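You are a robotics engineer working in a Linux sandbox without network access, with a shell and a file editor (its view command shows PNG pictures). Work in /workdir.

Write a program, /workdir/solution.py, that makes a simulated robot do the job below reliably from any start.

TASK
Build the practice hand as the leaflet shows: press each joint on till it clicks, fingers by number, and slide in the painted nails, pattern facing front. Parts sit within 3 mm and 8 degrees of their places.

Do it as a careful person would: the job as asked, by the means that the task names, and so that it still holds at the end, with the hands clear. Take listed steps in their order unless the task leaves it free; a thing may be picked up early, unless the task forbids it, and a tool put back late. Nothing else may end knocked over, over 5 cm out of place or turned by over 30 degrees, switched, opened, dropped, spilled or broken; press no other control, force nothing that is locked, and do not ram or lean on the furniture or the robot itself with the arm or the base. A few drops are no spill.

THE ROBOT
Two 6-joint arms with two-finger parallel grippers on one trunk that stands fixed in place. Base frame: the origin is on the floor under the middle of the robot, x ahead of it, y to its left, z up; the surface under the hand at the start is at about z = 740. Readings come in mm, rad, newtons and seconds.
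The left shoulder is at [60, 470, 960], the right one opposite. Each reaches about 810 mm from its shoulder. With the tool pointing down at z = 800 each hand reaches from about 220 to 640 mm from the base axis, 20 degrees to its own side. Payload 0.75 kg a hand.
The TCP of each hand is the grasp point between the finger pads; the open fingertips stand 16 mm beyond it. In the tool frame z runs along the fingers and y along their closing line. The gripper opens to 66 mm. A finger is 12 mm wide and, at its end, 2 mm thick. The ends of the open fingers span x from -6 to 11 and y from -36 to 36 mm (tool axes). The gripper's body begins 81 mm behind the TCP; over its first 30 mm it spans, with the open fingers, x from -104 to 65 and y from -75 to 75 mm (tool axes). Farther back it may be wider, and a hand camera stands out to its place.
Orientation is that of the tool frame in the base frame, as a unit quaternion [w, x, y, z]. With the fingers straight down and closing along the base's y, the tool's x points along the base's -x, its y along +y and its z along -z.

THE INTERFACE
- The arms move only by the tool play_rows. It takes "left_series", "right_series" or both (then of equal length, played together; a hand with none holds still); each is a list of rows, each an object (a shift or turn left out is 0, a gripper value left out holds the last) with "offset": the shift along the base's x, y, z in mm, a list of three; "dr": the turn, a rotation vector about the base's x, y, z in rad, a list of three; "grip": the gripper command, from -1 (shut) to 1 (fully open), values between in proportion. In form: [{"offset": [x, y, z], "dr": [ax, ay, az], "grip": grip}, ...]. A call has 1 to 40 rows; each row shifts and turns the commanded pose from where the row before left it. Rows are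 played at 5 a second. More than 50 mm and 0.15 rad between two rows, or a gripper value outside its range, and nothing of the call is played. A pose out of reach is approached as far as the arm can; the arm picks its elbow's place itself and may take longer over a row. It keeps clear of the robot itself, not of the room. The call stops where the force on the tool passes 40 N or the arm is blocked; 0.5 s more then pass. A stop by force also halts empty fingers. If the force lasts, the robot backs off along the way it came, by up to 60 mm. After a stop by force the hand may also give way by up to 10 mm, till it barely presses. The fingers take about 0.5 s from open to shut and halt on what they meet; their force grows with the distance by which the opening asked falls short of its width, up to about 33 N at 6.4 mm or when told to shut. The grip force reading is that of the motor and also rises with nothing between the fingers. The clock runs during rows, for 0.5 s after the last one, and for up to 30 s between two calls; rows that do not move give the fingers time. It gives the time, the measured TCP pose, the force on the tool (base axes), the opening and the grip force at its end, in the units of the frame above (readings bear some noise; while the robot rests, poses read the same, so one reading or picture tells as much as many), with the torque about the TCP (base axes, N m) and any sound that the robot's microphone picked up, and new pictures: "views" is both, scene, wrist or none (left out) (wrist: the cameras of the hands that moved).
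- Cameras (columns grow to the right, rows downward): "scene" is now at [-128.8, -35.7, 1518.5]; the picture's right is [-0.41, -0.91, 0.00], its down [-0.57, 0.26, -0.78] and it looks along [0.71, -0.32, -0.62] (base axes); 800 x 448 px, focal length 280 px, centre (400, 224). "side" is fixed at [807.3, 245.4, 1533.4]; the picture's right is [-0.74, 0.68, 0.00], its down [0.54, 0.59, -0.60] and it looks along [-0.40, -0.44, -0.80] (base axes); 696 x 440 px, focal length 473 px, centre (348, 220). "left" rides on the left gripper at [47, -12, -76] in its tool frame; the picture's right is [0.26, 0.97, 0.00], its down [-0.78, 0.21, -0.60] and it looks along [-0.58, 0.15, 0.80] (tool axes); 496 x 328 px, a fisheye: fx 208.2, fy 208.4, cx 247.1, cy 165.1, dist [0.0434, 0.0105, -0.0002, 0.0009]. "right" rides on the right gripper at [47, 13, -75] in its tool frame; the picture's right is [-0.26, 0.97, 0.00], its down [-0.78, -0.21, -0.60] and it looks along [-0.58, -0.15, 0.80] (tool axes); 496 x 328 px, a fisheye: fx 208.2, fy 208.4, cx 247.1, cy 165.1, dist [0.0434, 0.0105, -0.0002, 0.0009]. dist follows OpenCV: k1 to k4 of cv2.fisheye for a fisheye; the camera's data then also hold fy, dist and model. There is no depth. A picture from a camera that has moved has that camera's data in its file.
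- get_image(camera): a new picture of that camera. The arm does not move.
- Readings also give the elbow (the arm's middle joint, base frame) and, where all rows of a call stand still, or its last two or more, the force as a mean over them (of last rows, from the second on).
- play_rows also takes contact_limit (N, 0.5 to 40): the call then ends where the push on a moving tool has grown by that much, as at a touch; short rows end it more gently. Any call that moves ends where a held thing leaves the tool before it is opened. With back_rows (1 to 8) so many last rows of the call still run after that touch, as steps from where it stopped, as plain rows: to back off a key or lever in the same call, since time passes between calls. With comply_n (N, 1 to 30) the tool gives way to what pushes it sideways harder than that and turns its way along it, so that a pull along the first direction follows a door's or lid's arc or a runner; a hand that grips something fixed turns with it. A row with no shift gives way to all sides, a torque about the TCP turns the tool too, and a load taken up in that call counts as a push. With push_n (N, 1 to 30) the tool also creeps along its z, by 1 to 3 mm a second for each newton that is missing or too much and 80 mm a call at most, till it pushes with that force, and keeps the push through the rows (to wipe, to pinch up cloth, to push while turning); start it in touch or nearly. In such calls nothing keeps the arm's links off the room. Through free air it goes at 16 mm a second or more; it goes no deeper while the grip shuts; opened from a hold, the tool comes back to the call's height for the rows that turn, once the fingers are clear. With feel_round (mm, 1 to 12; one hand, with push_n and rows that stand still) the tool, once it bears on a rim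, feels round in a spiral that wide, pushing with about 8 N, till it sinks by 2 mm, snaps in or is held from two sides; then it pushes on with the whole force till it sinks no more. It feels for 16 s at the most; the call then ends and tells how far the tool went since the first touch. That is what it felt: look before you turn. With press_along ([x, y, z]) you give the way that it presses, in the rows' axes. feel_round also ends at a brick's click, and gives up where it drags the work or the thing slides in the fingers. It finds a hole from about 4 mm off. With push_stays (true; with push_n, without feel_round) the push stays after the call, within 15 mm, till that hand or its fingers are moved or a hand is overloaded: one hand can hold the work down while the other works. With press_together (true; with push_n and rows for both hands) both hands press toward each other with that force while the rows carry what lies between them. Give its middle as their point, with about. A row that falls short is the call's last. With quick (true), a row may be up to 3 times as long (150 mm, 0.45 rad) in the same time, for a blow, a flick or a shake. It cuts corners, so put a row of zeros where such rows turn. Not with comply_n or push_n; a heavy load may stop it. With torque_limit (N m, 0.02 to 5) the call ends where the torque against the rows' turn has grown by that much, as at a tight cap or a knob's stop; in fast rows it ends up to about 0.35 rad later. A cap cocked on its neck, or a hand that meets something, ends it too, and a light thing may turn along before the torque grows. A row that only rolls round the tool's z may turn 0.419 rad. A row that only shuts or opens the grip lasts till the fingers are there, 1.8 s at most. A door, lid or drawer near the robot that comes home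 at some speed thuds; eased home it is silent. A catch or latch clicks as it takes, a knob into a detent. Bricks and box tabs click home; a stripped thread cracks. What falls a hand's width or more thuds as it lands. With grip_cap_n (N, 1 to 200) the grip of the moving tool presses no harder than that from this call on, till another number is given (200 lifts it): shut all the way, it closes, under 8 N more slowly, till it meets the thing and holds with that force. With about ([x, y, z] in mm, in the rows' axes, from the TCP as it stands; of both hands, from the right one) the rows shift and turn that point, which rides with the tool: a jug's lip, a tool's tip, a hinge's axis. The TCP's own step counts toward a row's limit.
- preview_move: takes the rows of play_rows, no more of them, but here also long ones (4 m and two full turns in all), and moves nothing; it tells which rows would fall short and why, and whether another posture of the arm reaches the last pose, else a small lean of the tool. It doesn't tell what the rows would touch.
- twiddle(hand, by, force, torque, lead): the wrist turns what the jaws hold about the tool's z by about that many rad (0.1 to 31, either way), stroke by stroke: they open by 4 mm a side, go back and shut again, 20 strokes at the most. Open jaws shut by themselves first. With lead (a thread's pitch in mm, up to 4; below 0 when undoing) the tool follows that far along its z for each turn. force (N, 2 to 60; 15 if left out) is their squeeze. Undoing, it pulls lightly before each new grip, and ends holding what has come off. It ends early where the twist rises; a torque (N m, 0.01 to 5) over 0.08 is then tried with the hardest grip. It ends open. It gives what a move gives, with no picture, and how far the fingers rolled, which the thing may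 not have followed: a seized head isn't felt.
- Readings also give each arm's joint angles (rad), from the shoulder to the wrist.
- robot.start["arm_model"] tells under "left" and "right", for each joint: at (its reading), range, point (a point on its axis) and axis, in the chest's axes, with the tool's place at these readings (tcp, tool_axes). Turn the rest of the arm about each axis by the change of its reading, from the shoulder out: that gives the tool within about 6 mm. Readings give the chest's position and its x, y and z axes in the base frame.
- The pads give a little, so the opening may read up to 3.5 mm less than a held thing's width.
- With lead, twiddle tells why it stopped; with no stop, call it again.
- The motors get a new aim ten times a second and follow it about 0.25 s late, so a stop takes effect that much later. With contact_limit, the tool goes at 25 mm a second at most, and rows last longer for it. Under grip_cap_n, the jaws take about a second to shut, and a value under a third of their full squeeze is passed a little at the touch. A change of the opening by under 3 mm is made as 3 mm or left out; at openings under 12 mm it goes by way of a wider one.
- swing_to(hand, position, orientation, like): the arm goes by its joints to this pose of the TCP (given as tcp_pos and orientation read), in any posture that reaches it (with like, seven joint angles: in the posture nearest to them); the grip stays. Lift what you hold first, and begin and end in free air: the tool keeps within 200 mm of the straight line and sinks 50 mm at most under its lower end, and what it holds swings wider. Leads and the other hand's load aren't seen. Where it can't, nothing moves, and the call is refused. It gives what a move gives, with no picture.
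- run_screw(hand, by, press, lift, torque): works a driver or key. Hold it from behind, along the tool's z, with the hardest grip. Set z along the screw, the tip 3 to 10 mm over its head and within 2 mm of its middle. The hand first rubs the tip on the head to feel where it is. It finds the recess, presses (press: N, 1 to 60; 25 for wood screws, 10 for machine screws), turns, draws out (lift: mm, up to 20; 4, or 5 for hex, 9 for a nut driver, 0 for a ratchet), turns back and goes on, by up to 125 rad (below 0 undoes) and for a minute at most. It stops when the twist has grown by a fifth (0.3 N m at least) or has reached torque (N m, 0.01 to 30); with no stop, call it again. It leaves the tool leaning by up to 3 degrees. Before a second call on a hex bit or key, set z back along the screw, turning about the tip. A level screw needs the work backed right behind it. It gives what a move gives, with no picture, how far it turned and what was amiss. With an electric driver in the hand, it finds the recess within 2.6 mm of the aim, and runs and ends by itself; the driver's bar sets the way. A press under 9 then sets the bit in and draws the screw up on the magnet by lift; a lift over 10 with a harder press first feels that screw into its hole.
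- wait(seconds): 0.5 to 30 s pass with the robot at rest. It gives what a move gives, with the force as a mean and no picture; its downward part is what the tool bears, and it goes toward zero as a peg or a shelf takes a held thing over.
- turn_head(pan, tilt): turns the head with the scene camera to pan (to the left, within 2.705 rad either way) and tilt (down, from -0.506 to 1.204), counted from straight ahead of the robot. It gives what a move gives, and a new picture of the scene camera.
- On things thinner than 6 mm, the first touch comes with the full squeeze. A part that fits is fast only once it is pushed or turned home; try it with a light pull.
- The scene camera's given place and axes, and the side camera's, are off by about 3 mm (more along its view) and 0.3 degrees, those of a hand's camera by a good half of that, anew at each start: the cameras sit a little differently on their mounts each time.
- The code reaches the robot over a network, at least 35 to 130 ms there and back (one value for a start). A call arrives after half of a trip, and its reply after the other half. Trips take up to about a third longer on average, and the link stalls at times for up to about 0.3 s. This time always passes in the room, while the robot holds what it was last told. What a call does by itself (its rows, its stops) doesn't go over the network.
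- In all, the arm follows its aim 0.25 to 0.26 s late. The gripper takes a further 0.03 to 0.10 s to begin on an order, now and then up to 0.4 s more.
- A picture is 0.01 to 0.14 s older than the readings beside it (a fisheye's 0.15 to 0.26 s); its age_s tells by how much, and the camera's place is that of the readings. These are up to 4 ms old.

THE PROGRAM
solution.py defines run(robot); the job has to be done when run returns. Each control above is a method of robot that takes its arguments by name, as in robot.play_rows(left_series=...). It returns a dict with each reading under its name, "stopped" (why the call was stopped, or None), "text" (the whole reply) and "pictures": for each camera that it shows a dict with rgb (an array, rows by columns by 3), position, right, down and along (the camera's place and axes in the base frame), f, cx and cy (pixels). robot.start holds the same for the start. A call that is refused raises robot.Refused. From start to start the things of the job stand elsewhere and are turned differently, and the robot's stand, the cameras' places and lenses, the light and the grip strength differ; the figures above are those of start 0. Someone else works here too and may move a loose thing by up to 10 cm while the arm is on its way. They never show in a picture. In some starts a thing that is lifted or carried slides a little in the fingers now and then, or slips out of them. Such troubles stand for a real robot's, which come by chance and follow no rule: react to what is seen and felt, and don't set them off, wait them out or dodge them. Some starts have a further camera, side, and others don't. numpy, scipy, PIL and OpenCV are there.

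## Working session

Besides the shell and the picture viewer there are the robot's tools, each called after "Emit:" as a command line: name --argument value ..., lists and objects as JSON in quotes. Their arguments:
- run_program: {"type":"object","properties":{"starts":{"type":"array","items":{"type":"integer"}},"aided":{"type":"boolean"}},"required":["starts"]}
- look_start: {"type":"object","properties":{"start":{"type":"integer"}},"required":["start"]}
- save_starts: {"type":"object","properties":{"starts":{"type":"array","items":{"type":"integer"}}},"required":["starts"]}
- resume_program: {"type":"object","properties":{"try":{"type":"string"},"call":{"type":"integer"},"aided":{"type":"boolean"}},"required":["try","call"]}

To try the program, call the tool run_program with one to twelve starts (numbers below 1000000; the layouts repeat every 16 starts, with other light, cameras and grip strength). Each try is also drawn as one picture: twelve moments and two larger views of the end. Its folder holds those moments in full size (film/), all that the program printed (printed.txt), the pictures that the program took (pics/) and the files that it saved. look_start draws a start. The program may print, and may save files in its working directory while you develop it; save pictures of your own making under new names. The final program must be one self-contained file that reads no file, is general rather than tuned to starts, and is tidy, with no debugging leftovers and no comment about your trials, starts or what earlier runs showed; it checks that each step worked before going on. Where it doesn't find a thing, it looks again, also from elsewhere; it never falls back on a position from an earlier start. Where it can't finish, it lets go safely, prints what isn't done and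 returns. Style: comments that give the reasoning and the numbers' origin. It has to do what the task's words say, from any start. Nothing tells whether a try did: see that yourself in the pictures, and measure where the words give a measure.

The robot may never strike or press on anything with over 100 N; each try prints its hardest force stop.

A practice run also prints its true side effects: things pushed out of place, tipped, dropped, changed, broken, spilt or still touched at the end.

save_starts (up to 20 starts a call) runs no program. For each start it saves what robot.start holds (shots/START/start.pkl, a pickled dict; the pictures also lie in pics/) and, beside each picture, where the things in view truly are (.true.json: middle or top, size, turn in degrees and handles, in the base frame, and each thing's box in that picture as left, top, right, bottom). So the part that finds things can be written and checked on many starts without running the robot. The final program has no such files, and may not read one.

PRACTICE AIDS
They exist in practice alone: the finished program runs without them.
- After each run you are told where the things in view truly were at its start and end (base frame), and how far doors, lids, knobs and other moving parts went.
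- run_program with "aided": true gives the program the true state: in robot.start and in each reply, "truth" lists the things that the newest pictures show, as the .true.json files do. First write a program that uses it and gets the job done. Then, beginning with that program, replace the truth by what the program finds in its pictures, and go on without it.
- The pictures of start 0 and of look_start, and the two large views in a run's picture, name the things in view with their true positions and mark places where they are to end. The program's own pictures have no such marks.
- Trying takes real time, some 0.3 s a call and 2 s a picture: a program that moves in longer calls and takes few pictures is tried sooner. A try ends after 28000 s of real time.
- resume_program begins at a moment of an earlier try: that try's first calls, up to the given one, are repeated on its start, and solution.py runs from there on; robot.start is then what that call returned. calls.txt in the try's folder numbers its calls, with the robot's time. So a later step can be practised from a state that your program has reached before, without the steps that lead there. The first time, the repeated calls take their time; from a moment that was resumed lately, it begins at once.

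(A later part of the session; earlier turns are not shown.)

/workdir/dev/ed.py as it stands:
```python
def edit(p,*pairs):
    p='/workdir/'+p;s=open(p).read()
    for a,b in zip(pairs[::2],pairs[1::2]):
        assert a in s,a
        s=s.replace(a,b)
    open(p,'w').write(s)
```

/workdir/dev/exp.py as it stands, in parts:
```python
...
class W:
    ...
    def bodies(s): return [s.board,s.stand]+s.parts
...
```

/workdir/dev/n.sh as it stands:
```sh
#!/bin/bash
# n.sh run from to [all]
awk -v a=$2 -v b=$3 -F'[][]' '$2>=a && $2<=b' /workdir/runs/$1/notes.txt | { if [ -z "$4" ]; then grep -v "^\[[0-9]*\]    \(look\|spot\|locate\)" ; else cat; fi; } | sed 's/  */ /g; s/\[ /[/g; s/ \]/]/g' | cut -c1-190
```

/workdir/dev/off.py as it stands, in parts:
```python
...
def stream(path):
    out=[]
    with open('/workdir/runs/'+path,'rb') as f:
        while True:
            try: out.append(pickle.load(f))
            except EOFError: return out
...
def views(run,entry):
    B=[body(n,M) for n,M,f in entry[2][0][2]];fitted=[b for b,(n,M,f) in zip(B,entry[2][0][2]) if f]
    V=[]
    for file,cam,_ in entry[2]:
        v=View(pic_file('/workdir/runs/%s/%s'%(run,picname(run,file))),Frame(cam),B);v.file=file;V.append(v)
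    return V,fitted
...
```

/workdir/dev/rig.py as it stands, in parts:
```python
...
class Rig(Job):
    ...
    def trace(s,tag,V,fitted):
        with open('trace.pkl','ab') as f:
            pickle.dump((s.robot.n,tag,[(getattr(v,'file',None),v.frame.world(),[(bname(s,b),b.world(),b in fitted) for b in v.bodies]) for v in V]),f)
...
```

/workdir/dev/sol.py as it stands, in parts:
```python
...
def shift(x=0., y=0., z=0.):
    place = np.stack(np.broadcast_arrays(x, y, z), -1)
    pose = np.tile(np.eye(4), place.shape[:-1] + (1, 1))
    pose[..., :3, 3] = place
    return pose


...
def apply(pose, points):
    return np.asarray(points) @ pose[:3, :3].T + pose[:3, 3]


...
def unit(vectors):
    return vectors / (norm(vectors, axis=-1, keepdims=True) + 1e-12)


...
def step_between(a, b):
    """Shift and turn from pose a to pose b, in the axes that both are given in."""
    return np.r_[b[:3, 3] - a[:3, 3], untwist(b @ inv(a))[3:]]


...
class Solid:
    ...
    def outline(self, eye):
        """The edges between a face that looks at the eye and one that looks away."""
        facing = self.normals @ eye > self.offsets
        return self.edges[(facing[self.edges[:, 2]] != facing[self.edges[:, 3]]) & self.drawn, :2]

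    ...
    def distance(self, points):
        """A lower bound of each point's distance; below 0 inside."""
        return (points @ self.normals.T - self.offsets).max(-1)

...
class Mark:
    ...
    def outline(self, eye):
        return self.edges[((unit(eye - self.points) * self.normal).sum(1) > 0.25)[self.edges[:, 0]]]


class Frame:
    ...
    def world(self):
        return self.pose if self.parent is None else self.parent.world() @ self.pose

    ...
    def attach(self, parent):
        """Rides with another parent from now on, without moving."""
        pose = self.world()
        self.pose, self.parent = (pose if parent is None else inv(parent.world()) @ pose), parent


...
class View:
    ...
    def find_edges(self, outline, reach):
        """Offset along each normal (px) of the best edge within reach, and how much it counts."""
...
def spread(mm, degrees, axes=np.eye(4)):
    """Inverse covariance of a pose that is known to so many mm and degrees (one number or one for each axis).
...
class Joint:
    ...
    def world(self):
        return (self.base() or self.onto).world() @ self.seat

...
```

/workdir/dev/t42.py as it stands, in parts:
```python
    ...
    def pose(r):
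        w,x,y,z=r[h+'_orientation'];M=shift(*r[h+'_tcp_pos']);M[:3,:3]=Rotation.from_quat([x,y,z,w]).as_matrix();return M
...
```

View /workdir/v/a.png

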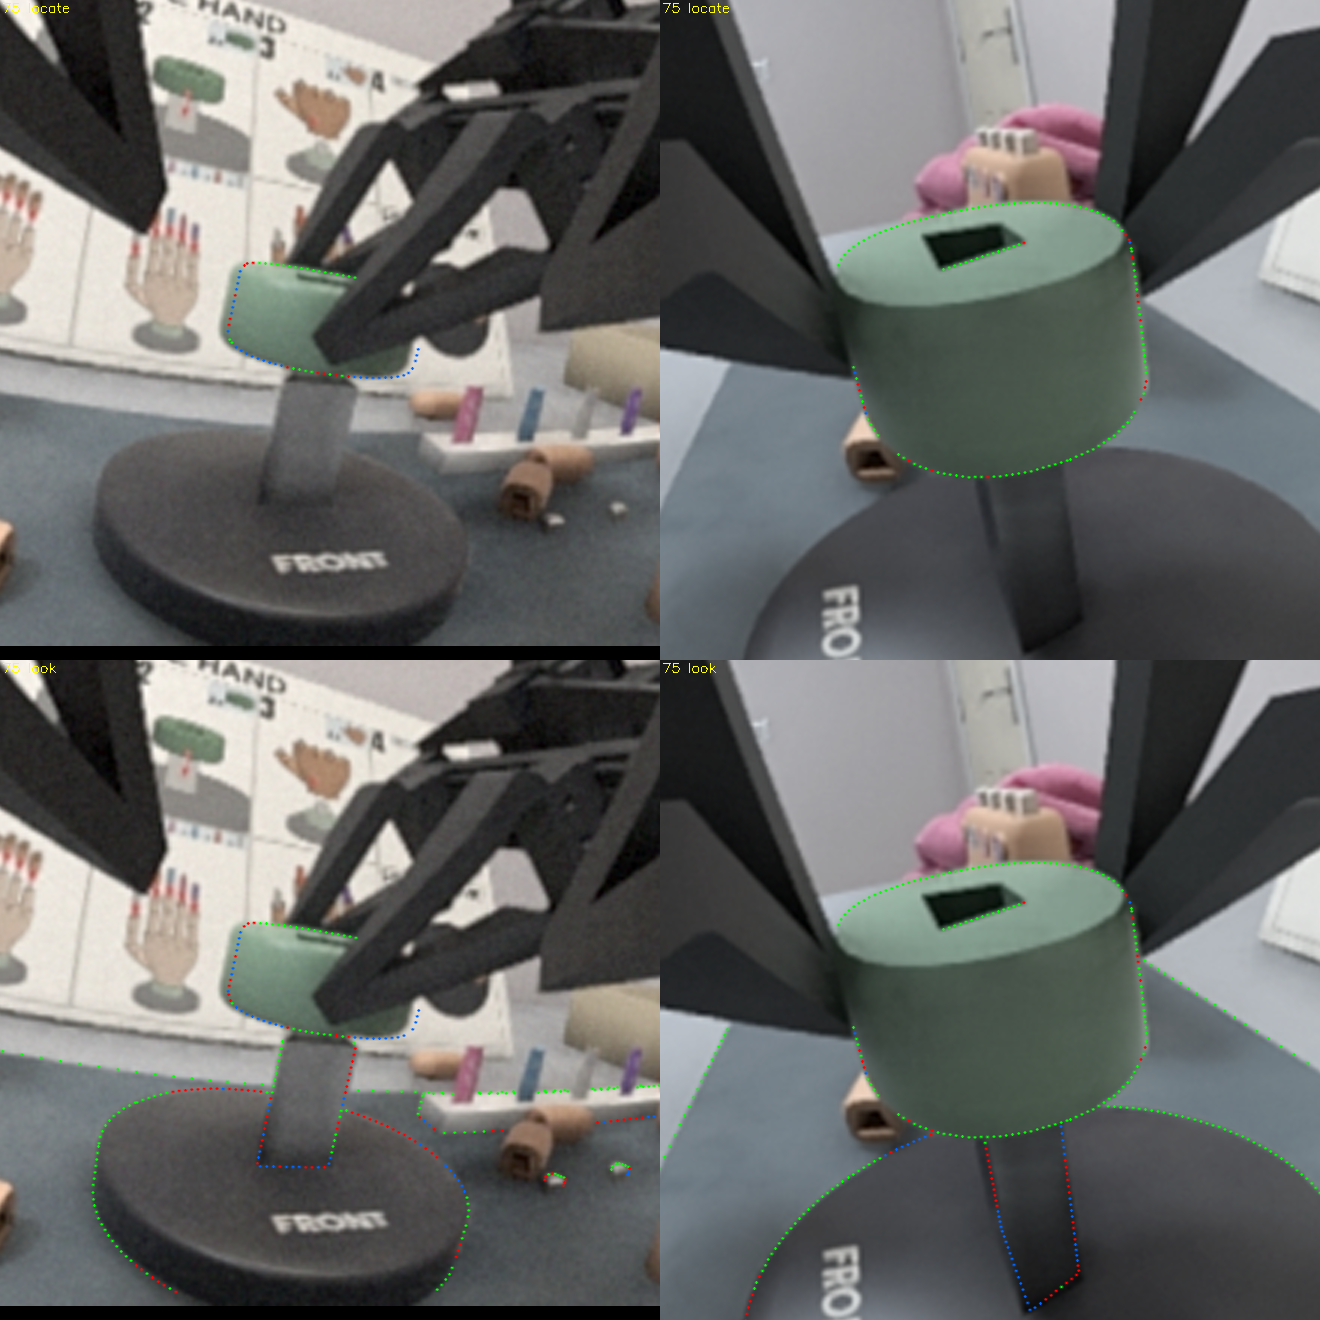

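```bash
cd /workdir; cat > dev/t50.py <<'EOF'
"""relative place of held part and its base: estimate against truth"""
from off import *
RUNS=['039_start17','039_start20','044_start20','045_start23','045_start24']
def yaw(M): return np.degrees(np.arctan2(M[1,0]-M[0,1],M[0,0]+M[1,1]))
wrap=lambda a:(a+180)%360-180
TN={'cuff':('cuff',),'palm':('palm',),'finger':('finger','thumb'),'tip':('fingertip',),'nail':('nail',),'stand':('stand',)}
def match(T,b):
    kind=b.name.split()[0];C=[t for t in T if t['name'].split()[-1] in TN[kind]]
    if not C: return
    P=np.vstack([s.points for s in b.solids]);mid=lambda:apply(b.world(),(P.min(0)+P.max(0))/2)
    t=min(C,key=lambda t:norm(t['centre']-mid()))
    return (t,mid) if norm(t['centre']-mid())<14 else None
def cases(run):
    T={n:r for n,k,kw,r in stream(run+'/calls.pkl')}
    for e in stream(run+'/trace.pkl'):
        if e[1]!='look' or len(e[2])!=2 or not T[e[0]].get('truth'): continue
        try: V,F=views(run,e)
        except Exception: continue
        part=F[-1];kind=part.name.split()[0]
        B=[b for b in F[:-1]+[b for b in V[0].bodies if b.name=='tip'] if b.name.split()[0]=={'cuff':'stand','palm':'stand','finger':'palm','tip':'finger','nail':'tip'}[kind]]
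        if not B: continue
        base=min(B,key=lambda b:norm((b.pose-part.pose)[:2,3]))
        tr=T[e[0]]['truth']+(T[e[0]-1].get('truth') or [])
        a,b=match(tr,part),match(tr,base)
        if a and b: yield e[0],V,F,part,base,a,b
def error(V,part,base,a,b):
    d=(a[1]()-b[1]())-(np.array(a[0]['centre'])-b[0]['centre'])
    los=unit((part.world()[:3,3]-V[1].frame.world()[:3,3])*[1,1,0])
    return np.array([d@los,d@np.cross(UP,los),d[2],wrap(yaw(part.world())-yaw(base.world())-a[0]['yaw']+b[0]['yaw'])])
if __name__=='__main__':
    for run in RUNS:
        for n,V,F,part,base,a,b in cases(run): print(run[-2:],n,part.name,base.name,error(V,part,base,a,b).round(1))
EOF
python dev/t50.py | sed 's/  */ /g' | awk '{printf "%s;  ", $0; if (NR%3==0) print ""}' | head -70
```

```text
17 233 finger 1 palm [ 0.3 -0.6 0. 1.6];  17 236 finger 1 palm [0.3 0.2 0.1 1.2];  17 255 finger 1 palm [ 0.6 -0.2 0.4 1.8];  
17 275 finger 1 palm [ 0.5 -0.6 0.5 2. ];  17 295 finger 1 palm [ 0.5 -0.5 0.1 2.1];  17 305 finger 1 palm [0.4 0.3 0.1 2. ];  
17 324 finger 1 palm [0.4 0.1 0.2 2.1];  17 344 finger 1 palm [ 0.6 0.6 -0.3 8.4];  17 352 finger 1 palm [ 1. 0.9 -0.7 7.6];  
17 388 finger 1 palm [-0.3 0.1 -0.4 3. ];  17 407 finger 1 palm [-0.3 0.1 -0.3 3. ];  17 433 finger 1 palm [-0.2 0.4 -0.2 3. ];  
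17 439 finger 1 palm [-0.1 0.3 -0.3 3. ];  17 470 finger 4 palm [ 0.4 0.1 -0.1 -2.6];  17 473 finger 4 palm [ 0. -0.3 -0.3 -1.6];  
17 480 finger 4 palm [ 0. -0.1 -0.5 -1.6];  17 507 finger 5 palm [ 0.6 -1.1 -1.1 -142.4];  17 516 finger 5 palm [ 0.1 2.6 0. -141.2];  
20 209 finger 1 palm [1.2 0.6 0.3 3. ];  20 212 finger 1 palm [ 0.4 0.5 -0.3 2.9];  20 225 finger 1 palm [ 0.4 0.8 -0. 2. ];  
20 255 finger 1 palm [ 0.1 -0.7 -0.3 1. ];  20 262 finger 1 palm [ 0. -0.7 -0.3 1. ];  20 314 finger 1 palm [-0. -0. -0.2 1. ];  
20 317 finger 1 palm [-0. -0.1 -0.2 1. ];  20 336 finger 1 palm [-0. -0.1 -0.2 1. ];  20 362 finger 4 palm [ 0.3 -0.7 -0.1 -0.9];  
20 365 finger 4 palm [-0.1 -0. -0.3 0.1];  20 371 finger 4 palm [-0. 0.9 0.3 1.9];  20 398 finger 5 palm [-0.6 -0.5 -1. -2.4];  
20 405 finger 5 palm [-0.6 -0.1 -0.2 -2.4];  20 432 finger 5 palm [ 0.6 -0.2 -0.4 -3. ];  20 435 finger 5 palm [ 0.8 0. -0.4 -2. ];  
20 454 finger 5 palm [ 0.6 -0.2 -0.4 -3. ];  20 462 finger 5 palm [ 0.6 -0.3 -0.4 -3. ];  20 450 finger 5 palm [ 0.4 -0.1 -0.3 -0.9];  
20 464 finger 5 palm [ 0.6 0.1 -0.3 -1.4];  20 532 finger 5 palm [-0.6 0.1 -0.2 -1.8];  20 543 finger 5 palm [-0.7 0.1 -0.2 -2.2];  
20 604 finger 5 palm [-0.5 -0.4 -0.2 0.3];  20 607 finger 5 palm [-0.7 -0.2 0.1 -1.2];  20 610 finger 5 palm [-0.3 -0.4 -0.1 0.4];  
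20 620 finger 5 palm [-0.6 -0.2 -0.1 -0.7];  20 683 finger 5 palm [-0.3 0.8 -0. -2.7];  20 692 finger 5 palm [-0.4 0.7 -0.1 -2.8];  
20 725 finger 5 palm [-0.4 0.3 -0.3 -1.5];  20 728 finger 5 palm [-0.4 0.3 -0.2 -2.1];  20 731 finger 5 palm [-0.3 0.5 -0.2 -2. ];  
20 738 finger 5 palm [-0.5 0.6 -0.2 -1.7];  20 767 finger 5 palm [ 0.5 -0.2 -0.3 -1.9];  20 770 finger 5 palm [ 0.3 -0.4 -0.2 -2.3];  
20 776 finger 5 palm [ 0.1 -0.5 -0.1 -2.3];  20 806 finger 5 palm [-0.1 0.2 -0.2 -3.3];  20 813 finger 5 palm [-0.1 0.2 -0.2 -3. ];  
20 838 finger 5 palm [-0. -0.8 -0.4 -2.5];  20 841 finger 5 palm [ 0.3 -0.7 -0.4 -3.1];  20 844 finger 5 palm [ 0.1 -0.8 -0.4 -2.7];  
20 847 finger 5 palm [ 0.3 -0.6 -0.5 -2.6];  20 854 finger 5 palm [ 0.1 -0.5 -0.4 -2.8];  20 857 finger 5 palm [-0.1 -0.7 -0.4 -2.7];  
20 860 finger 5 palm [ 0. -0.6 -0.5 -2.6];  20 863 finger 5 palm [-0.3 -0.6 -0.3 -2.9];  20 866 finger 5 palm [-0.2 -0.4 -0.2 -1.4];  
20 900 finger 5 palm [ 0.8 -0.9 -0.2 -1.3];  23 207 finger 1 palm [ 0.2 0.2 0.5 -10.3];  23 210 finger 1 palm [ 0.3 0.1 0.4 -10.2];  
23 217 finger 1 palm [-0.1 0.5 -0.1 -9.4];  23 227 finger 1 palm [-0.9 0.6 1.2 -8.9];  23 231 finger 1 palm [ 0.5 0.6 0.3 -8.6];  
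23 234 finger 1 palm [ 0.4 -0.7 0.5 -8.5];  23 241 finger 1 palm [ 0.5 -1.4 0.7 -6.4];  23 244 finger 1 palm [ 0.2 0.3 0.3 -11.3];  
23 247 finger 1 palm [ 0.3 0.2 0.3 -9. ];  23 254 finger 1 palm [ 0.1 -0.5 0.9 -7.6];  23 257 finger 1 palm [ 0.3 -0.2 -0.2 -8.8];  
23 260 finger 1 palm [ 0.4 0.3 -0.2 -10. ];  23 268 finger 1 palm [-0.3 0.2 0.3 -9.5];  23 277 finger 1 palm [-0.1 -0.1 0.8 -6.8];  
23 281 finger 1 palm [ 0. -0.2 0.1 -6. ];  23 287 finger 1 palm [ 0.3 0.6 0.2 -10.8];  23 296 finger 1 palm [ 0. 0.6 1.2 -8. ];  
23 306 finger 1 palm [-0.1 -0. -0.1 -6.9];  23 312 finger 1 palm [-0.1 -0.3 0.4 -9.3];  23 328 finger 1 palm [ 1.4 -0.3 0.1 -0.2];  
23 334 finger 1 palm [ 0.8 0.4 -0.8 2.2];  23 353 finger 1 palm [ 0.3 -0.1 -0.8 -0.1];  23 360 finger 1 palm [ 0.1 0. -0.8 0.3];  
23 393 finger 1 palm [-0.3 0.2 -0.8 1.7];  23 396 finger 1 palm [-0.2 0.4 -0.6 -2. ];  23 402 finger 1 palm [-0.3 0.3 -0.7 -1.2];  
23 434 finger 4 palm [-1.3 -0. 0.3 -3. ];  23 441 finger 4 palm [-0.3 0.8 -0.3 -2.1];  23 474 finger 5 palm [-1.2 0. -0.4 -1.5];  
23 481 finger 5 palm [-0.8 0.6 0.2 -1.7];  23 532 finger 5 palm [ 0.6 -0.1 -0.3 -0.3];  23 547 finger 5 palm [ 0.4 0. -1.3 -0.7];  
23 593 finger 5 palm [ 0.6 0. -0.1 -0.2];  23 596 finger 5 palm [ 0.5 0.2 -0.1 0.3];  23 610 finger 5 palm [ 0.6 0. -1.3 -0.7];  
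24 305 finger 1 palm [-0.3 -0.6 -0.4 1.6];  24 308 finger 1 palm [-0.1 0.4 0.4 1.8];  24 314 finger 1 palm [ 0.2 -0.3 0.3 1.1];  
24 352 finger 1 palm [-1.2 -0.9 -0.2 -0.6];  24 355 finger 1 palm [-1.1 -0.8 -0.2 -0.7];  24 362 finger 1 palm [-1.1 -0.7 -0.2 -0.6];  
24 393 finger 1 palm [-1.2 0.5 -0.4 1.4];  24 396 finger 1 palm [-1.1 0.5 -0.5 -0.1];  24 404 finger 1 palm [-1.1 0.8 -0.3 -1.3];  
24 440 finger 4 palm [-0.8 -0.6 -0.3 -1.7];  24 447 finger 4 palm [-0.7 0.2 0.2 -2.2];  24 480 finger 5 palm [-0.5 -1. 0.2 -1. ];  
24 487 finger 5 palm [-0.9 -0.5 0.2 -1.2];  24 554 finger 5 palm [ 1.7 0.8 -0.2 -1.2];  24 569 finger 5 palm [ 1.4 0. -1.2 -0.9];  
24 628 finger 5 palm [ 0.7 1. -0.2 -0.9];  24 631 finger 5 palm [ 0.6 0.9 -0.2 -0.3];  24 647 finger 5 palm [ 0.6 1. -0.2 -0.5];  
24 696 finger 5 palm [-0.3 -0.4 -0.2 -0.8];  24 707 finger 5 palm [-0.3 -0.4 0. -1.1];  24 736 finger 5 palm [ 0.1 0.4 0.1 -1. ];  
24 739 finger 5 palm [ 0.2 0.5 0. -1.5];  24 748 finger 5 palm [ 0.3 0.5 -0.1 -1.1];  24 845 tip finger 4 [ 0.1 -0.7 0.1 1.4];  
24 848 tip finger 4 [ 0.5 -0.2 0.1 1.8];  24 856 tip finger 4 [ 0.7 -0.8 -0.1 2.3];  24 911 tip finger 4 [-0.3 0.1 -1. 2.4];  
24 914 tip finger 4 [-0.2 0. -1. 1.4];  24 922 tip finger 4 [-0.1 0. -1.1 2.1];  24 955 tip finger 4 [-0.1 -0.1 -1. 2.1];  
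24 962 tip finger 4 [-0.1 0. -1. 1.9];  24 991 tip finger 4 [-0.2 0.4 -1. 2. ];  24 998 tip finger 4 [-0.3 -0.1 -1. 1.8];  
24 1025 tip finger 4 [-0.3 -0.1 -1. 2. ];  24 1032 tip finger 4 [-0.2 -0.1 -1. 2. ];  24 1059 tip finger 4 [-0.2 0. -0.9 1.8];  
24 1062 tip finger 4 [-0.2 0.2 -1. 2.3];  24 1068 tip finger 4 [-0.2 0.2 -1. 1.9];  24 1095 tip finger 4 [ 0.1 -0. -1. 2.3];  
24 1101 tip finger 4 [ 0.1 0. -1.1 2.2];  24 1129 tip finger 4 [ 0. 0. -1.1 2.2];  24 1135 tip finger 4 [ 0. -0.1 -1. 1.6];  
24 1164 tip finger 4 [ 0.2 0.1 -0.9 2.2];  24 1167 tip finger 4 [ 0.1 0.1 -0.9 2.3];  24 1174 tip finger 4 [-0. -0.1 -1. 2.3];  
```

```bash
cd /workdir; python - <<'EOF'
import sys;sys.path.insert(0,'dev')
from ed import edit
edit('dev/t50.py',"""part=F[-1];kind=part.name.split()[0]
        B=[b for b in F[:-1]+[b for b in V[0].bodies if b.name=='tip'] if""","""pad=(V[0].bodies[-1].pose@shift(3.5,0,8)+V[0].bodies[-2].pose@shift(3.5,0,8))[:3,3]/2
        part=min(F[2:],key=lambda b:min(s.distance(apply(inv(b.pose),pad)) for s in b.solids));kind=part.name.split()[0]
        B=[b for b in F if b is not part and""",
"""    for run in RUNS:
        for n,V,F,part,base,a,b in cases(run): print(run[-2:],n,part.name,base.name,error(V,part,base,a,b).round(1))""",
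"""    E={}
    for run in RUNS:
        for n,V,F,part,base,a,b in cases(run):
            e=error(V,part,base,a,b);E.setdefault(part.name.split()[0],[]).append(e)
            if abs(e[:2]).max()>1.4: print(run[-2:],n,part.name,base.name,e.round(1))
    for k,e in E.items(): e=np.array(e);print(k,len(e),'median',np.median(e,0).round(2),'mad',(1.48*np.median(abs(e-np.median(e,0)),0)).round(2),'rms',np.sqrt((e[:,:3]**2).mean(0)).round(2))""")
EOF
python dev/t50.py | sed 's/  */ /g'
```

```text
17 516 finger 5 palm [ 0.1 2.6 0. -141.2]
20 904 nail 2 tip [ -1.1 1.4 -0.1 -24.2]
23 241 finger 1 palm [ 0.5 -1.4 0.7 -6.4]
23 328 finger 1 palm [ 1.4 -0.3 0.1 -0.2]
23 396 finger 3 palm [-1.5 0.1 -0. -1.6]
23 402 finger 3 palm [-1.5 -0.3 -0. -1.1]
23 593 tip finger 1 [ 1.8 0.1 -1. -10.5]
23 596 tip finger 1 [ 1.7 -0. -1.2 -9.5]
finger 74 median [ 0.04 -0.03 0.1 -1.61] mad [0.51 0.55 0.37 4.1 ] rms [0.59 0.58 0.45]
tip 39 median [ 0.35 -0.27 -0.16 1.78] mad [0.35 0.54 0.44 2.16] rms [0.61 0.52 0.61]
nail 28 median [ 0.03 0.18 -0.11 -1.89] mad [0.71 0.49 0.46 6.55] rms [0.6 0.53 0.47]
```

```bash
cd /workdir; python - <<'EOF'
import sys;sys.path.insert(0,'dev')
from t50 import *
T={n:r for n,k,kw,r in stream('045_start24/calls.pkl')}
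for t in T[75]['truth']:
    if t['name'].split()[-1] not in('nail','fingertip','finger'): print({k:v for k,v in t.items() if k not in('box',)})
EOF
```

```text
{'name': 'wrist cuff', 'centre': [543.0, -46.0, 824.0], 'size': [57.0, 42.0, 22.0], 'yaw': -90.0, 'tilt': 1, 'foot_top_z': [813.0, 836.0]}
{'name': 'practice palm', 'centre': [588.0, 138.0, 795.0], 'size': [135.0, 37.0, 94.0], 'yaw': -90.0, 'tilt': 0, 'foot_top_z': [748.0, 842.0]}
{'name': 'practice thumb', 'centre': [458.0, -363.0, 748.0], 'size': [18.0, 17.0, 37.0], 'yaw': 130.0, 'tilt': 91, 'foot_top_z': [739.0, 757.0]}
```

```bash
cd /workdir; python - <<'EOF'
import sys;sys.path.insert(0,'dev')
from ed import edit
edit('dev/t50.py',"        if a and b: yield","""        if base.name=='stand': b=(dict(centre=[543.,-48,748],yaw=-90),lambda base=base:base.world()[:3,3])
        if a and b: yield""")
EOF
cat > dev/t51.py <<'EOF'
from t50 import *
def rig(V,part,F):
    """rebuild the frames: part and jaws ride with the holder's camera"""
    B=V[0].bodies;holder,watcher=V[1].frame,V[0].frame
    for b in B[-2:]+[part]: b.attach(holder)
    for b in B[-4:-2]: b.attach(watcher)
    return holder,watcher
def along(frame,point,mm,rest,deg):
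    los=unit(apply(inv(frame.world()),point));A=np.eye(4);A[:3,:3]=Rotation.align_vectors([UP],[los])[0].as_matrix()
    return spread((rest,rest,mm),deg,A)
E={}
for run in RUNS:
    for n,V,F,part,base,a,b in cases(run):
        e0=error(V,part,base,a,b);h,w=rig(V,part,F);P=h.pose,w.pose,part.pose;row=[e0]
        at=part.world()[:3,3]
        for name in range(4):
            h.pose,w.pose,part.pose=P
            if name==0: Fit(V[:1],[part],{h:along(h,at,2,.1,.01)},(6,4,3,2))
            if name==1: Fit(V,[base,part],{h:along(h,at,2,.3,.1),w:along(w,at,2,.3,.1)},(6,4,3,2))
            if name==2: Fit(V,F,{h:spread(1,.3),w:spread(.7,.25)},(6,4,3,2))
            if name==3: Fit(V,[base,part],{h:along(h,at,2,.5,.2),w:along(w,at,2,.5,.2),part:spread(.5,2)},(6,4,3,2))
            row.append(error(V,part,base,a,b))
        E.setdefault(part.name.split()[0],[]).append(row)
        if part.name in('cuff','palm'): print(run[-2:],n,part.name,' '.join(str(e[:2].round(1)) for e in row))
for k,e in E.items(): e=np.array(e);print(k,len(e),'rms',' '.join(str(x) for x in np.sqrt((e[:,:,:3]**2).mean(0)).round(2)),'max',abs(e[:,:,:2]).max((0,2)).round(1))
EOF
time python dev/t51.py | sed 's/  */ /g'
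```

```text
17 68 cuff [-1.2 0.3] [-1.1 0.3] [-1. 0.3] [-1.3 0.4] [-1.1 0.3]
17 71 cuff [-1.3 -0.1] [-1.2 -0.1] [-1.2 -0.1] [-1.3 0. ] [-1.3 -0.1]
17 84 cuff [-1.6 -0.1] [-1.6 -0.1] [-1.5 -0.2] [-1.6 -0.1] [-1.5 -0.2]
17 119 palm [ 0.4 -0.8] [ 0.4 -0.8] [ 0.4 -0.8] [ 0.4 -0.8] [ 0.5 -0.8]
17 122 palm [-0.2 -0.1] [-0.2 -0.1] [-0.1 -0.1] [-0.2 -0.2] [-0.1 -0.2]
17 125 palm [ 0.4 -0.8] [ 0.4 -0.8] [ 0.4 -0.8] [ 0.4 -0.9] [ 0.4 -0.9]
17 128 palm [0.3 0.1] [0.3 0.1] [0.3 0.1] [0.3 0.1] [0.3 0. ]
17 147 palm [-0.2 -0.4] [-0.2 -0.4] [-0.2 -0.4] [-0.2 -0.4] [-0.2 -0.5]
17 167 palm [ 0.3 -0.9] [ 0.4 -0.9] [ 0.4 -0.9] [ 0.4 -0.9] [ 0.4 -1. ]
20 69 cuff [-1. -0.] [-0.7 -0. ] [-0.7 -0.1] [-0.9 -0.1] [-0.7 -0.2]
20 82 cuff [-0.6 0.1] [-0.3 0.1] [-0.5 0.1] [-0.6 0.1] [-0.5 0. ]
20 112 palm [-0.2 0. ] [-0.2 0. ] [-0.2 0. ] [-0.2 0. ] [-0.2 0. ]
20 115 palm [-0.2 1.1] [-0.2 1.1] [-0.2 1.1] [-0.3 1.1] [-0.3 1.1]
20 128 palm [-0.1 1. ] [-0.1 1. ] [-0.1 1. ] [-0.1 1. ] [-0. 0.9]
23 69 cuff [-1.5 0.3] [-0.5 0.3] [-1.1 0.2] [-1.5 0.3] [-1.1 0.3]
23 76 cuff [-0.7 0.3] [-0.4 0.3] [-0.4 0.2] [-0.6 0.3] [-0.4 0.3]
23 124 palm [0.4 0.5] [0.4 0.5] [0.5 0.5] [0.5 0.6] [0.5 0.5]
23 130 palm [-0.1 1.1] [-0.1 1.1] [-0.1 1.1] [-0.1 1.2] [-0.1 1. ]
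24 69 cuff [-1.9 0.9] [-1.2 0.9] [-1.8 0.9] [-2. 1.1] [-2. 1.]
24 75 cuff [-2.6 1.5] [-2.7 1.5] [-2.5 1.5] [-2.7 1.6] [-2.7 1.6]
24 92 cuff [-1.1 0.6] [-1. 0.6] [-1. 0.5] [-1. 0.5] [-1.1 0.5]
24 101 cuff [-0.3 0.1] [-0.2 0.1] [-0.3 0.1] [-0.4 0.1] [-0.4 0.1]
24 110 cuff [-1.5 0.3] [-0.9 0.3] [-1.4 0.3] [-1.6 0.4] [-1.6 0.4]
24 113 cuff [-2. 0.2] [-1.6 0.2] [-1.8 0.2] [-2. 0.2] [-1.9 0.2]
24 120 cuff [-1.8 1.3] [-2.1 1.3] [-1.7 1.3] [-1.9 1.5] [-1.9 1.4]
24 137 cuff [-0.5 -0.6] [-0.5 -0.6] [-0.5 -0.6] [-0.5 -0.7] [-0.6 -0.6]
24 146 cuff [ 0.9 -0.8] [ 0.9 -0.8] [ 0.9 -0.8] [ 0.9 -0.8] [ 0.8 -0.7]
24 155 cuff [-0.6 -0.2] [-0.8 -0.2] [-0.6 -0.2] [-0.7 -0.1] [-0.7 -0.1]
24 158 cuff [-1.6 -0.4] [-2.2 -0.4] [-1.5 -0.4] [-1.6 -0.4] [-1.7 -0.4]
24 166 cuff [-0.9 -0. ] [-1.2 -0. ] [-0.9 -0. ] [-0.9 0. ] [-1. -0.]
24 180 cuff [-1.2 -0.3] [-1.5 -0.3] [-1.1 -0.4] [-1.2 -0.3] [-1.1 -0.4]
24 191 cuff [ 0.7 -1.2] [ 0.1 -1.2] [ 0.7 -1.2] [ 0.7 -1.2] [ 0.5 -1.2]
24 228 palm [-0.1 0.6] [-0.1 0.6] [-0.1 0.6] [-0.1 0.7] [-0.1 0.5]
24 234 palm [0.2 0.7] [0.2 0.7] [0.2 0.7] [0.2 0.8] [0.2 0.6]
cuff 21 rms [1.33 0.63 0.5 ] [1.27 0.63 0.58] [1.23 0.63 0.5 ] [1.38 0.68 0.51] [1.32 0.66 0.53] max [2.6 2.7 2.5 2.7 2.7]
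palm 13 rms [0.28 0.73 0.49] [0.28 0.73 0.49] [0.29 0.74 0.53] [0.29 0.77 0.53] [0.31 0.72 0.55] max [1.1 1.1 1.1 1.2 1.1]
finger 74 rms [0.59 0.58 0.45] [0.62 0.58 0.44] [0.62 0.58 0.42] [0.59 0.58 0.45] [0.64 0.58 0.41] max [2.6 2.6 2.6 2.7 2.6]
tip 39 rms [0.61 0.52 0.61] [0.73 0.52 0.64] [0.66 0.51 0.62] [0.62 0.52 0.62] [0.66 0.5 0.63] max [1.8 2. 1.8 1.8 1.8]
nail 28 rms [0.6 0.53 0.47] [0.61 0.53 0.46] [0.6 0.53 0.47] [0.6 0.53 0.47] [0.61 0.54 0.46] max [1.4 1.4 1.4 1.4 1.4]
real	0m56.690s
user	1m10.465s
sys	0m0.712s
```

```bash
cd /workdir; cat > dev/t52.py <<'EOF'
from t50 import *
for n,V,F,part,base,a,b in cases('045_start24'):
    if n in(75,158):
        v=V[0];o=v.outline([part]);off,w=v.find_edges(o,6)
        print(n,len(off))
        for k in range(0,len(off),2): print(o['pixel'][k].round(),o['normal'][k].round(1),o['probe'][k].round(2),o['vague'][k],off[k].round(1),w[k].round(2))
        P=part.pose;f=Fit([v],[part],{part:spread(3,.1)},(6,4,3,2));print(step_between(P,part.pose),f.hits,f.tried,f.swelling)
        break
EOF
python dev/t52.py | sed 's/  */ /g'
```

```text
75 44
[281. 100.] [-0.8 0.6] [-0.35 0.81 -0.47] False 0.0 0.0
[276. 97.] [-0.4 0.9] [-0.35 0.81 -0.47] False 0.0 0.0
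[270. 94.] [-0.3 0.9] [-0.35 0.81 -0.47] False 0.0 0.0
[264. 93.] [-0.3 1. ] [-0.35 0.81 -0.47] False 0.0 0.0
[258. 91.] [-0.2 1. ] [-0.28 0.8 -0.52] False 0.6 0.34
[252. 90.] [-0.2 1. ] [-0.28 0.8 -0.52] False -0.8 0.19
[246. 89.] [-0.1 1. ] [-0.28 0.8 -0.52] False -0.9 0.11
[240. 89.] [-0.1 1. ] [-0.35 0.81 -0.47] False 0.0 0.0
[234. 89.] [-0. 1.] [-0.35 0.81 -0.47] False 0.0 0.0
[227. 89.] [0.1 1. ] [-0.35 0.81 -0.47] False 0.0 0.0
[282. 104.] [-1. 0.1] [-0.35 0.81 -0.47] False -3.9 0.08
[245. 123.] [ 0.2 -1. ] [-0.35 0.81 -0.46] False -0.2 0.83
[251. 124.] [ 0.2 -1. ] [-0.35 0.81 -0.46] False -0.2 0.96
[257. 125.] [ 0.2 -1. ] [-0.35 0.81 -0.46] False -0.5 1.0
[263. 126.] [ 0.1 -1. ] [-0.43 0.82 -0.39] False 0.0 0.61
[269. 127.] [ 0.1 -1. ] [-0.43 0.82 -0.39] False -0.3 0.12
[275. 127.] [-0.1 -1. ] [-0.43 0.82 -0.39] False -1.1 0.13
[282. 106.] [1. 0.2] [ 0.35 -0.81 0.47] False 0.0 0.0
[281. 112.] [1. 0.2] [ 0.35 -0.81 0.47] False 0.0 0.0
[280. 118.] [1. 0.2] [ 0.35 -0.81 0.47] False 3.0 0.09
[278. 124.] [1. 0.2] [ 0.43 -0.82 0.39] False 3.4 0.24
[219. 98.] [1. 0.2] [-0.35 0.81 -0.47] False 0.0 0.0
[-0.16 0.92 0.09 -0. -0. -0. ] [20.] [44.] [0.05]
```

```bash
cd /workdir; dev/n.sh 045_start24 194 660 | grep -v "\] to \|seat \|watch" | cut -c1-125
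```

```text
[194] ===== palm t=371
[194] palm [583.6 122.3 790.1] left 3.2 az-89 t45 [-0.4 0. 73.3]
[203] gripped 28.1 [-0.1 0. -0.7 0.2 0.8 -0.3] [3.7 -1.5 4.3]
[205] in hand [0.3 -0.7 -2.4 -0.1 -1.3 1.1]
[210] put [1.1 -0.6 -0.6 -0.4 -0.6 0.] [-4.7 5.9 2.] at [390. -60. 782.6] az-90 t44
[212] palm [390. -60. 782.6] right 0.5 az89 t45 [0.4 -0. 73.3]
[220] gripped 28.1 [0.3 -0.3 -0.6 0. -0.4 -0.3] [-3.7 -2.4 1.6]
[222] in hand [-1. 0.4 0. 0.5 0. -0.5]
[228] miss [3.3 -2.9 3.6 0.1 0.1 -0.5]
[234] check [0.8 -0.7 0.2 -0.5 0.8 -0.4]
[246] bear 6.0 [-1.6 -0.3 1.1] [4. 1.4 8.3] [-1.8 0.6 -0.3]
[247] bear 12.0 [-1.8 -0.4 1.] [5.9 2.5 13.4] [-1.9 0.7 -0.4]
[248] bear 18.0 [-2. -0.6 0.9] [-1.7 -1.7 17.5] [-2.1 0.6 -0.3]
[249] TEXT ['heard: snap'] None
[249] bear 24.0 [-1.6 -0.3 -0.] [6.7 2.1 22.9] [-2. 0.6 -0.1]
[250] on palm [-1.2 -0.7 0.2 0.7 1.4 0.3] click
[253] ===== finger 1 t=486
[253] finger 1 [453. -368.3 748.] right 6.2 az53 t12H [0. 9.7 7.8]
[264] gripped 17.5 [0.7 0.4 -0.2 1.6 0.4 -0.3] [1.6 -0.1 5.]
[266] in hand [-0.9 -0.2 -0.2 -0.9 -1.1 -0.2]
[271] put [0.5 -0.4 -1. -0.6 0.4 0.2] [-4.6 -4.5 2.2] at [390. -60. 749.] az94 t13H lying
[273] finger 1 [390. -60. 749.] left 2.8 az-90 t45 [0. 10.3 25.3]
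[281] gripped 16.7 [0.8 -0.3 0.2 0.3 0.2 -0.3] [-2.7 1.2 2.6]
[283] in hand [0.4 0. -0. 0. -0.3 0.]
[288] put [-0.3 -0.3 -0.4 0.2 0.2 -0.1] [-2.5 1.6 2.1] at [390. 40. 753.9] az-89 t46H
[290] finger 1 [390. 40. 753.9] left 0.2 az29 t37 [-0.2 -0.1 20.1]
[297] gripped 17.5 [-0.2 0.5 -0.1 0.3 -0.1 -0.6] [1.7 -4. -0.4]
[299] in hand [-0. -0.4 -0.2 -0.8 -1.2 -0.3]
[305] miss [3.5 -1.7 2.7 -2.9 -1.5 -1.6]
[308] miss [0.2 -1.1 1.1 0.3 -0.6 -0.8]
[314] check [0.3 -0. -0.5 1.4 0.4 -0.1]
[326] bear 6.0 [1.1 0.8 2.] [-7.3 6.3 7.8] [2. 1.2 -0.2]
[327] bear 12.0 [1.2 1. 1.7] [-4.3 6. 12.7] [1.6 0.9 -0.1]
[328] bear 18.0 [1.6 1.3 1.5] [-1.5 5.7 19.3] [2.1 1. -0.4]
[329] bear 24.0 [1.6 1.3 1.5] [-1.8 5.3 21.9] [1.9 0.9 -0.5]
[330] TEXT ['heard: snap'] None
[330] bear 29.0 [1.3 0.9 0.5] [-1.4 5.5 27.] [1.9 0.8 -0.5]
[331] on finger 1 [1.2 0.5 0.9 0.6 -1.8 0.2] click
[334] ===== finger 2 t=652
[334] finger 2 [472. -160.1 769.7] right 1.4 az0 t60 [-0. -2.6 27.5]
[344] gripped 17.1 [-0.7 0.9 0.2 0.4 0. 0.2] [-2.9 -3.7 2.9]
[346] in hand [-0. 0.3 0.3 -0.4 0.4 -1.3]
[352] miss [-2.8 0.9 1.6 -0.9 1. 1.8]
[355] miss [0.9 0.2 1.6 -0.2 -1.7 -0.5]
[362] check [0.4 0.5 3.8 -1.8 -0.1 -0.2]
[371] bear 6.0 [-0.3 -0. 2.1] [-2.4 -3.6 8.1] [-1.3 0.5 -0.7]
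[372] bear 12.0 [-0.1 0.3 2.] [1.6 3.6 12.6] [-1.1 0.8 -0.8]
[373] TEXT ['heard: snap'] None
[373] bear 18.0 [-0.2 0.2 0.9] [3.2 3.4 18.3] [-0.9 0.8 -0.9]
[374] on finger 2 [-0.7 -0.4 0.7 0.1 0.8 0.8] click
[377] ===== finger 3 t=731
[377] finger 3 [472.7 -320.3 774.4] right 0.4 az76 t37 [0.2 -0.1 20.1]
[385] gripped 16.7 [-0.7 0.1 0.2 -0. 0.3 0.4] [1.1 0.8 3.4]
[387] in hand [0.3 -0.2 0.1 0.1 -2.1 0.1]
[393] miss [-0.9 6.1 7.4 3.2 -0.7 -0.5]
[396] miss [-0.7 -0.7 0.4 -0.5 -0.9 0.3]
[404] check [1. 1.2 3.2 0. 0.3 0.1]
[414] bear 6.0 [-0.2 -0.1 1.5] [-2.5 -1.2 5.] [-0.5 1.1 0.4]
[415] bear 12.0 [-0.2 -0.1 1.3] [-1.3 -0.3 11.2] [-0.8 1. 0.4]
[416] bear 18.0 [-0.2 -0. 1.2] [-2.8 -2.5 17.2] [-0.7 0.8 0.7]
[417] TEXT ['heard: snap'] None
[417] bear 24.0 [-0.2 0.2 0.1] [4.7 3.7 23.] [-1. 0.7 0.6]
[418] on finger 3 [-0.5 -0.6 0.2 0.7 0.1 -0.1] click
[421] ===== finger 4 t=813
[421] finger 4 [472.1 -200.3 771.8] right 0.8 az89 t45 [1.1 -0. 20.]
[432] gripped 16.3 [-1.3 0.5 -0.4 -0.1 0.1 0.6] [0. 0.1 4.1]
[434] in hand [-0.1 -0.4 -0.8 0.2 -0.8 0.7]
[440] miss [2. 0.4 3.6 -0.2 -1.1 0.7]
[447] check [0.4 0.5 0.5 0.2 -0.1 1.2]
[458] bear 6.0 [0.1 -0.3 1.9] [-5.3 -2.2 8.5] [-0.4 -0.2 1.9]
[459] bear 12.0 [-0.2 -0.4 1.7] [-2.2 -1.9 13.8] [-0.5 -0.4 2.]
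[460] TEXT ['heard: snap'] None
[460] bear 18.0 [-0.1 -0. 1.] [5.2 1.8 20.2] [-0.9 -0.4 2.3]
[461] on finger 4 [-0.2 -0.7 0.9 -0.1 -0.1 -1.8] click
[464] ===== finger 5 t=891
[464] finger 5 [472.2 -240.3 765.4] right 0.1 az75 t37 [0.2 -0.1 20.1]
[472] gripped 16.7 [0.2 -0.1 0.4 -0.2 -0.4 0.7] [-5. -1.8 2.1]
[474] in hand [-0.2 -0.4 1.1 0. 0.3 0.7]
[480] miss [3. 0.2 2.5 0. 0. -1.]
[487] check [-0.3 0.6 -0. 0.2 -0.5 -1.8]
[497] bear 6.0 [-0.3 -0.1 1.8] [-3.1 -2.1 8.2] [-0.2 -0.2 -1.2]
[498] bear 12.0 [-0.4 -0. 1.7] [1.2 -0.6 14.5] [-0.2 -0.2 -1.1]
[499] bear 18.0 [-0.6 0. 1.6] [0. -1.2 20.6] [-0.4 -0.4 -1.]
[500] bear 24.0 [-0.5 0.1 1.4] [2.6 -0.4 26.5] [-0.4 -0.5 -0.8]
[501] TEXT ['heard: snap'] None
[501] bear 29.0 [-0.1 0.1 0.4] [5.7 0.9 28.9] [-0.7 -0.6 -0.6]
[502] on finger 5 [-0.4 -0.4 0.7 -0.5 -0.1 1.] click
[505] ===== tip 1 t=966
[505] tip [557.2 -163.8 756.9] right 6.9 az81 t16s [-2.3 13.2 19.7] makeshift
[513] gripped 17.9 [-0.1 0.3 -0.5 -0. 0.5 -0.2] [5.6 2.5 5.]
[515] in hand [0.6 -0.2 -1.1 0.2 0.9 0.]
[520] put [0.5 0.4 0.3 -0.7 0.4 -0.6] [-3.3 -5.3 2.5] at [390. -60. 748.8] az47 t14s lying
[522] tip [390. -60. 748.8] right 2.6 az90 t45 [0. 10.3 19.3]
[529] gripped 17.9 [1. -0.1 -0.9 0. -0.3 0.9] [-4.4 -2.6 1.4]
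[531] in hand [-0.2 0.2 -0.3 0.9 -2. -0.3]
[536] put [0.9 1.2 2.6 -0.6 0.5 -0.9] [-3.5 -4.7 4.6] at [345. 40. 757.6] az103 t47H
[538] tip [345. 40. 757.6] left 0.1 az-135 t37 [-0.2 -0.1 20.1]
[546] gripped 17.9 [-0.7 -0.8 0.2 -0.9 0. 0.2] [2.6 -1.3 4.7]
[548] in hand [0.8 -0.1 -0.9 0.5 0.8 0.5]
[554] miss [1.2 -0.7 3.8 -0.9 -0.4 0.3]
[569] held up [-0.1 0.5 22.8] [-0.5 -0.2 -0. 0.3 1.8 -0.1]
[571] REFUSED 2.0
[577] put [0.7 -1.4 0.1 -0.4 -0.9 -0.7] [-4.5 3.6 2.2] at [390. 40. 757.6] az-91 t37
[579] ===== tip 1 t=1111
[579] tip [578.1 -203.6 757.1] right 7.1 az1 t10 [1. 13.4 17.5] makeshift
[587] gripped 35.0 [-0.2 -0.8 -0.6 0.5 -0.2 0.] [5.4 2.6 3.7]
[589] in hand [0.2 -0.1 -1.5 -0. -0.5 -0.4]
[594] put [-0. 2. 0.5 0.3 0.3 -0.6] [-4.9 -6.3 3.] at [390. -60. 748.8] az-7 t11 lying
[596] tip [390. -60. 748.8] right 2.6 az90 t38H [0. 6.5 29.5]
[603] gripped 17.9 [0.1 0.6 0.4 0.3 -0.4 -0.2] [1.4 0.9 3.7]
[605] in hand [-0.7 -0. -0.4 -1.6 0.2 -1.7]
[610] put [-0.2 0.6 0.4 0.8 -0.6 -0.6] [2.8 1.5 3.3] at [345. -60. 757.6] az132 t52
[612] tip [345. -60. 757.6] left 0.1 az-105 t37 [-0.2 -0.1 20.1]
[620] gripped 17.9 [0.5 0.5 -0.1 -0.3 0.2 0.] [-3.8 4.8 3.4]
[622] in hand [-0. -0. -1.1 0.1 0.3 0.2]
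[628] miss [4.1 1.1 4.4 -0.4 -0.2 -0.8]
[631] miss [-0.8 0.1 -0.5 0.7 0.1 -0.4]
[647] check [1. -0.6 1.9 0.5 0. 1.6]
[655] bear 6.0 [0.6 0.9 6.2] [-3.5 2.6 5.1] [0.1 0.5 1.6]
[656] bear 12.0 [0.8 1.2 6.2] [-5.6 4.5 13.1] [0.1 0.4 1.6]
[657] bear 18.0 [0.6 1.1 5.] [-4.5 5.1 17.5] [0.2 0.3 1.5]
[658] bear 24.0 [1. 1. 4.4] [1.3 2.2 22.3] [0.5 0.3 1.5]
[659] bear 29.0 [0.9 1. 3.6] [2.4 2.1 26.7] [0.5 0.3 1.5]
[660] TEXT ['heard: snap'] None
[660] bear 33.0 [0.1 0.6 -0.5] [1.3 3.9 27.8] [0.3 0.1 1.3]
```

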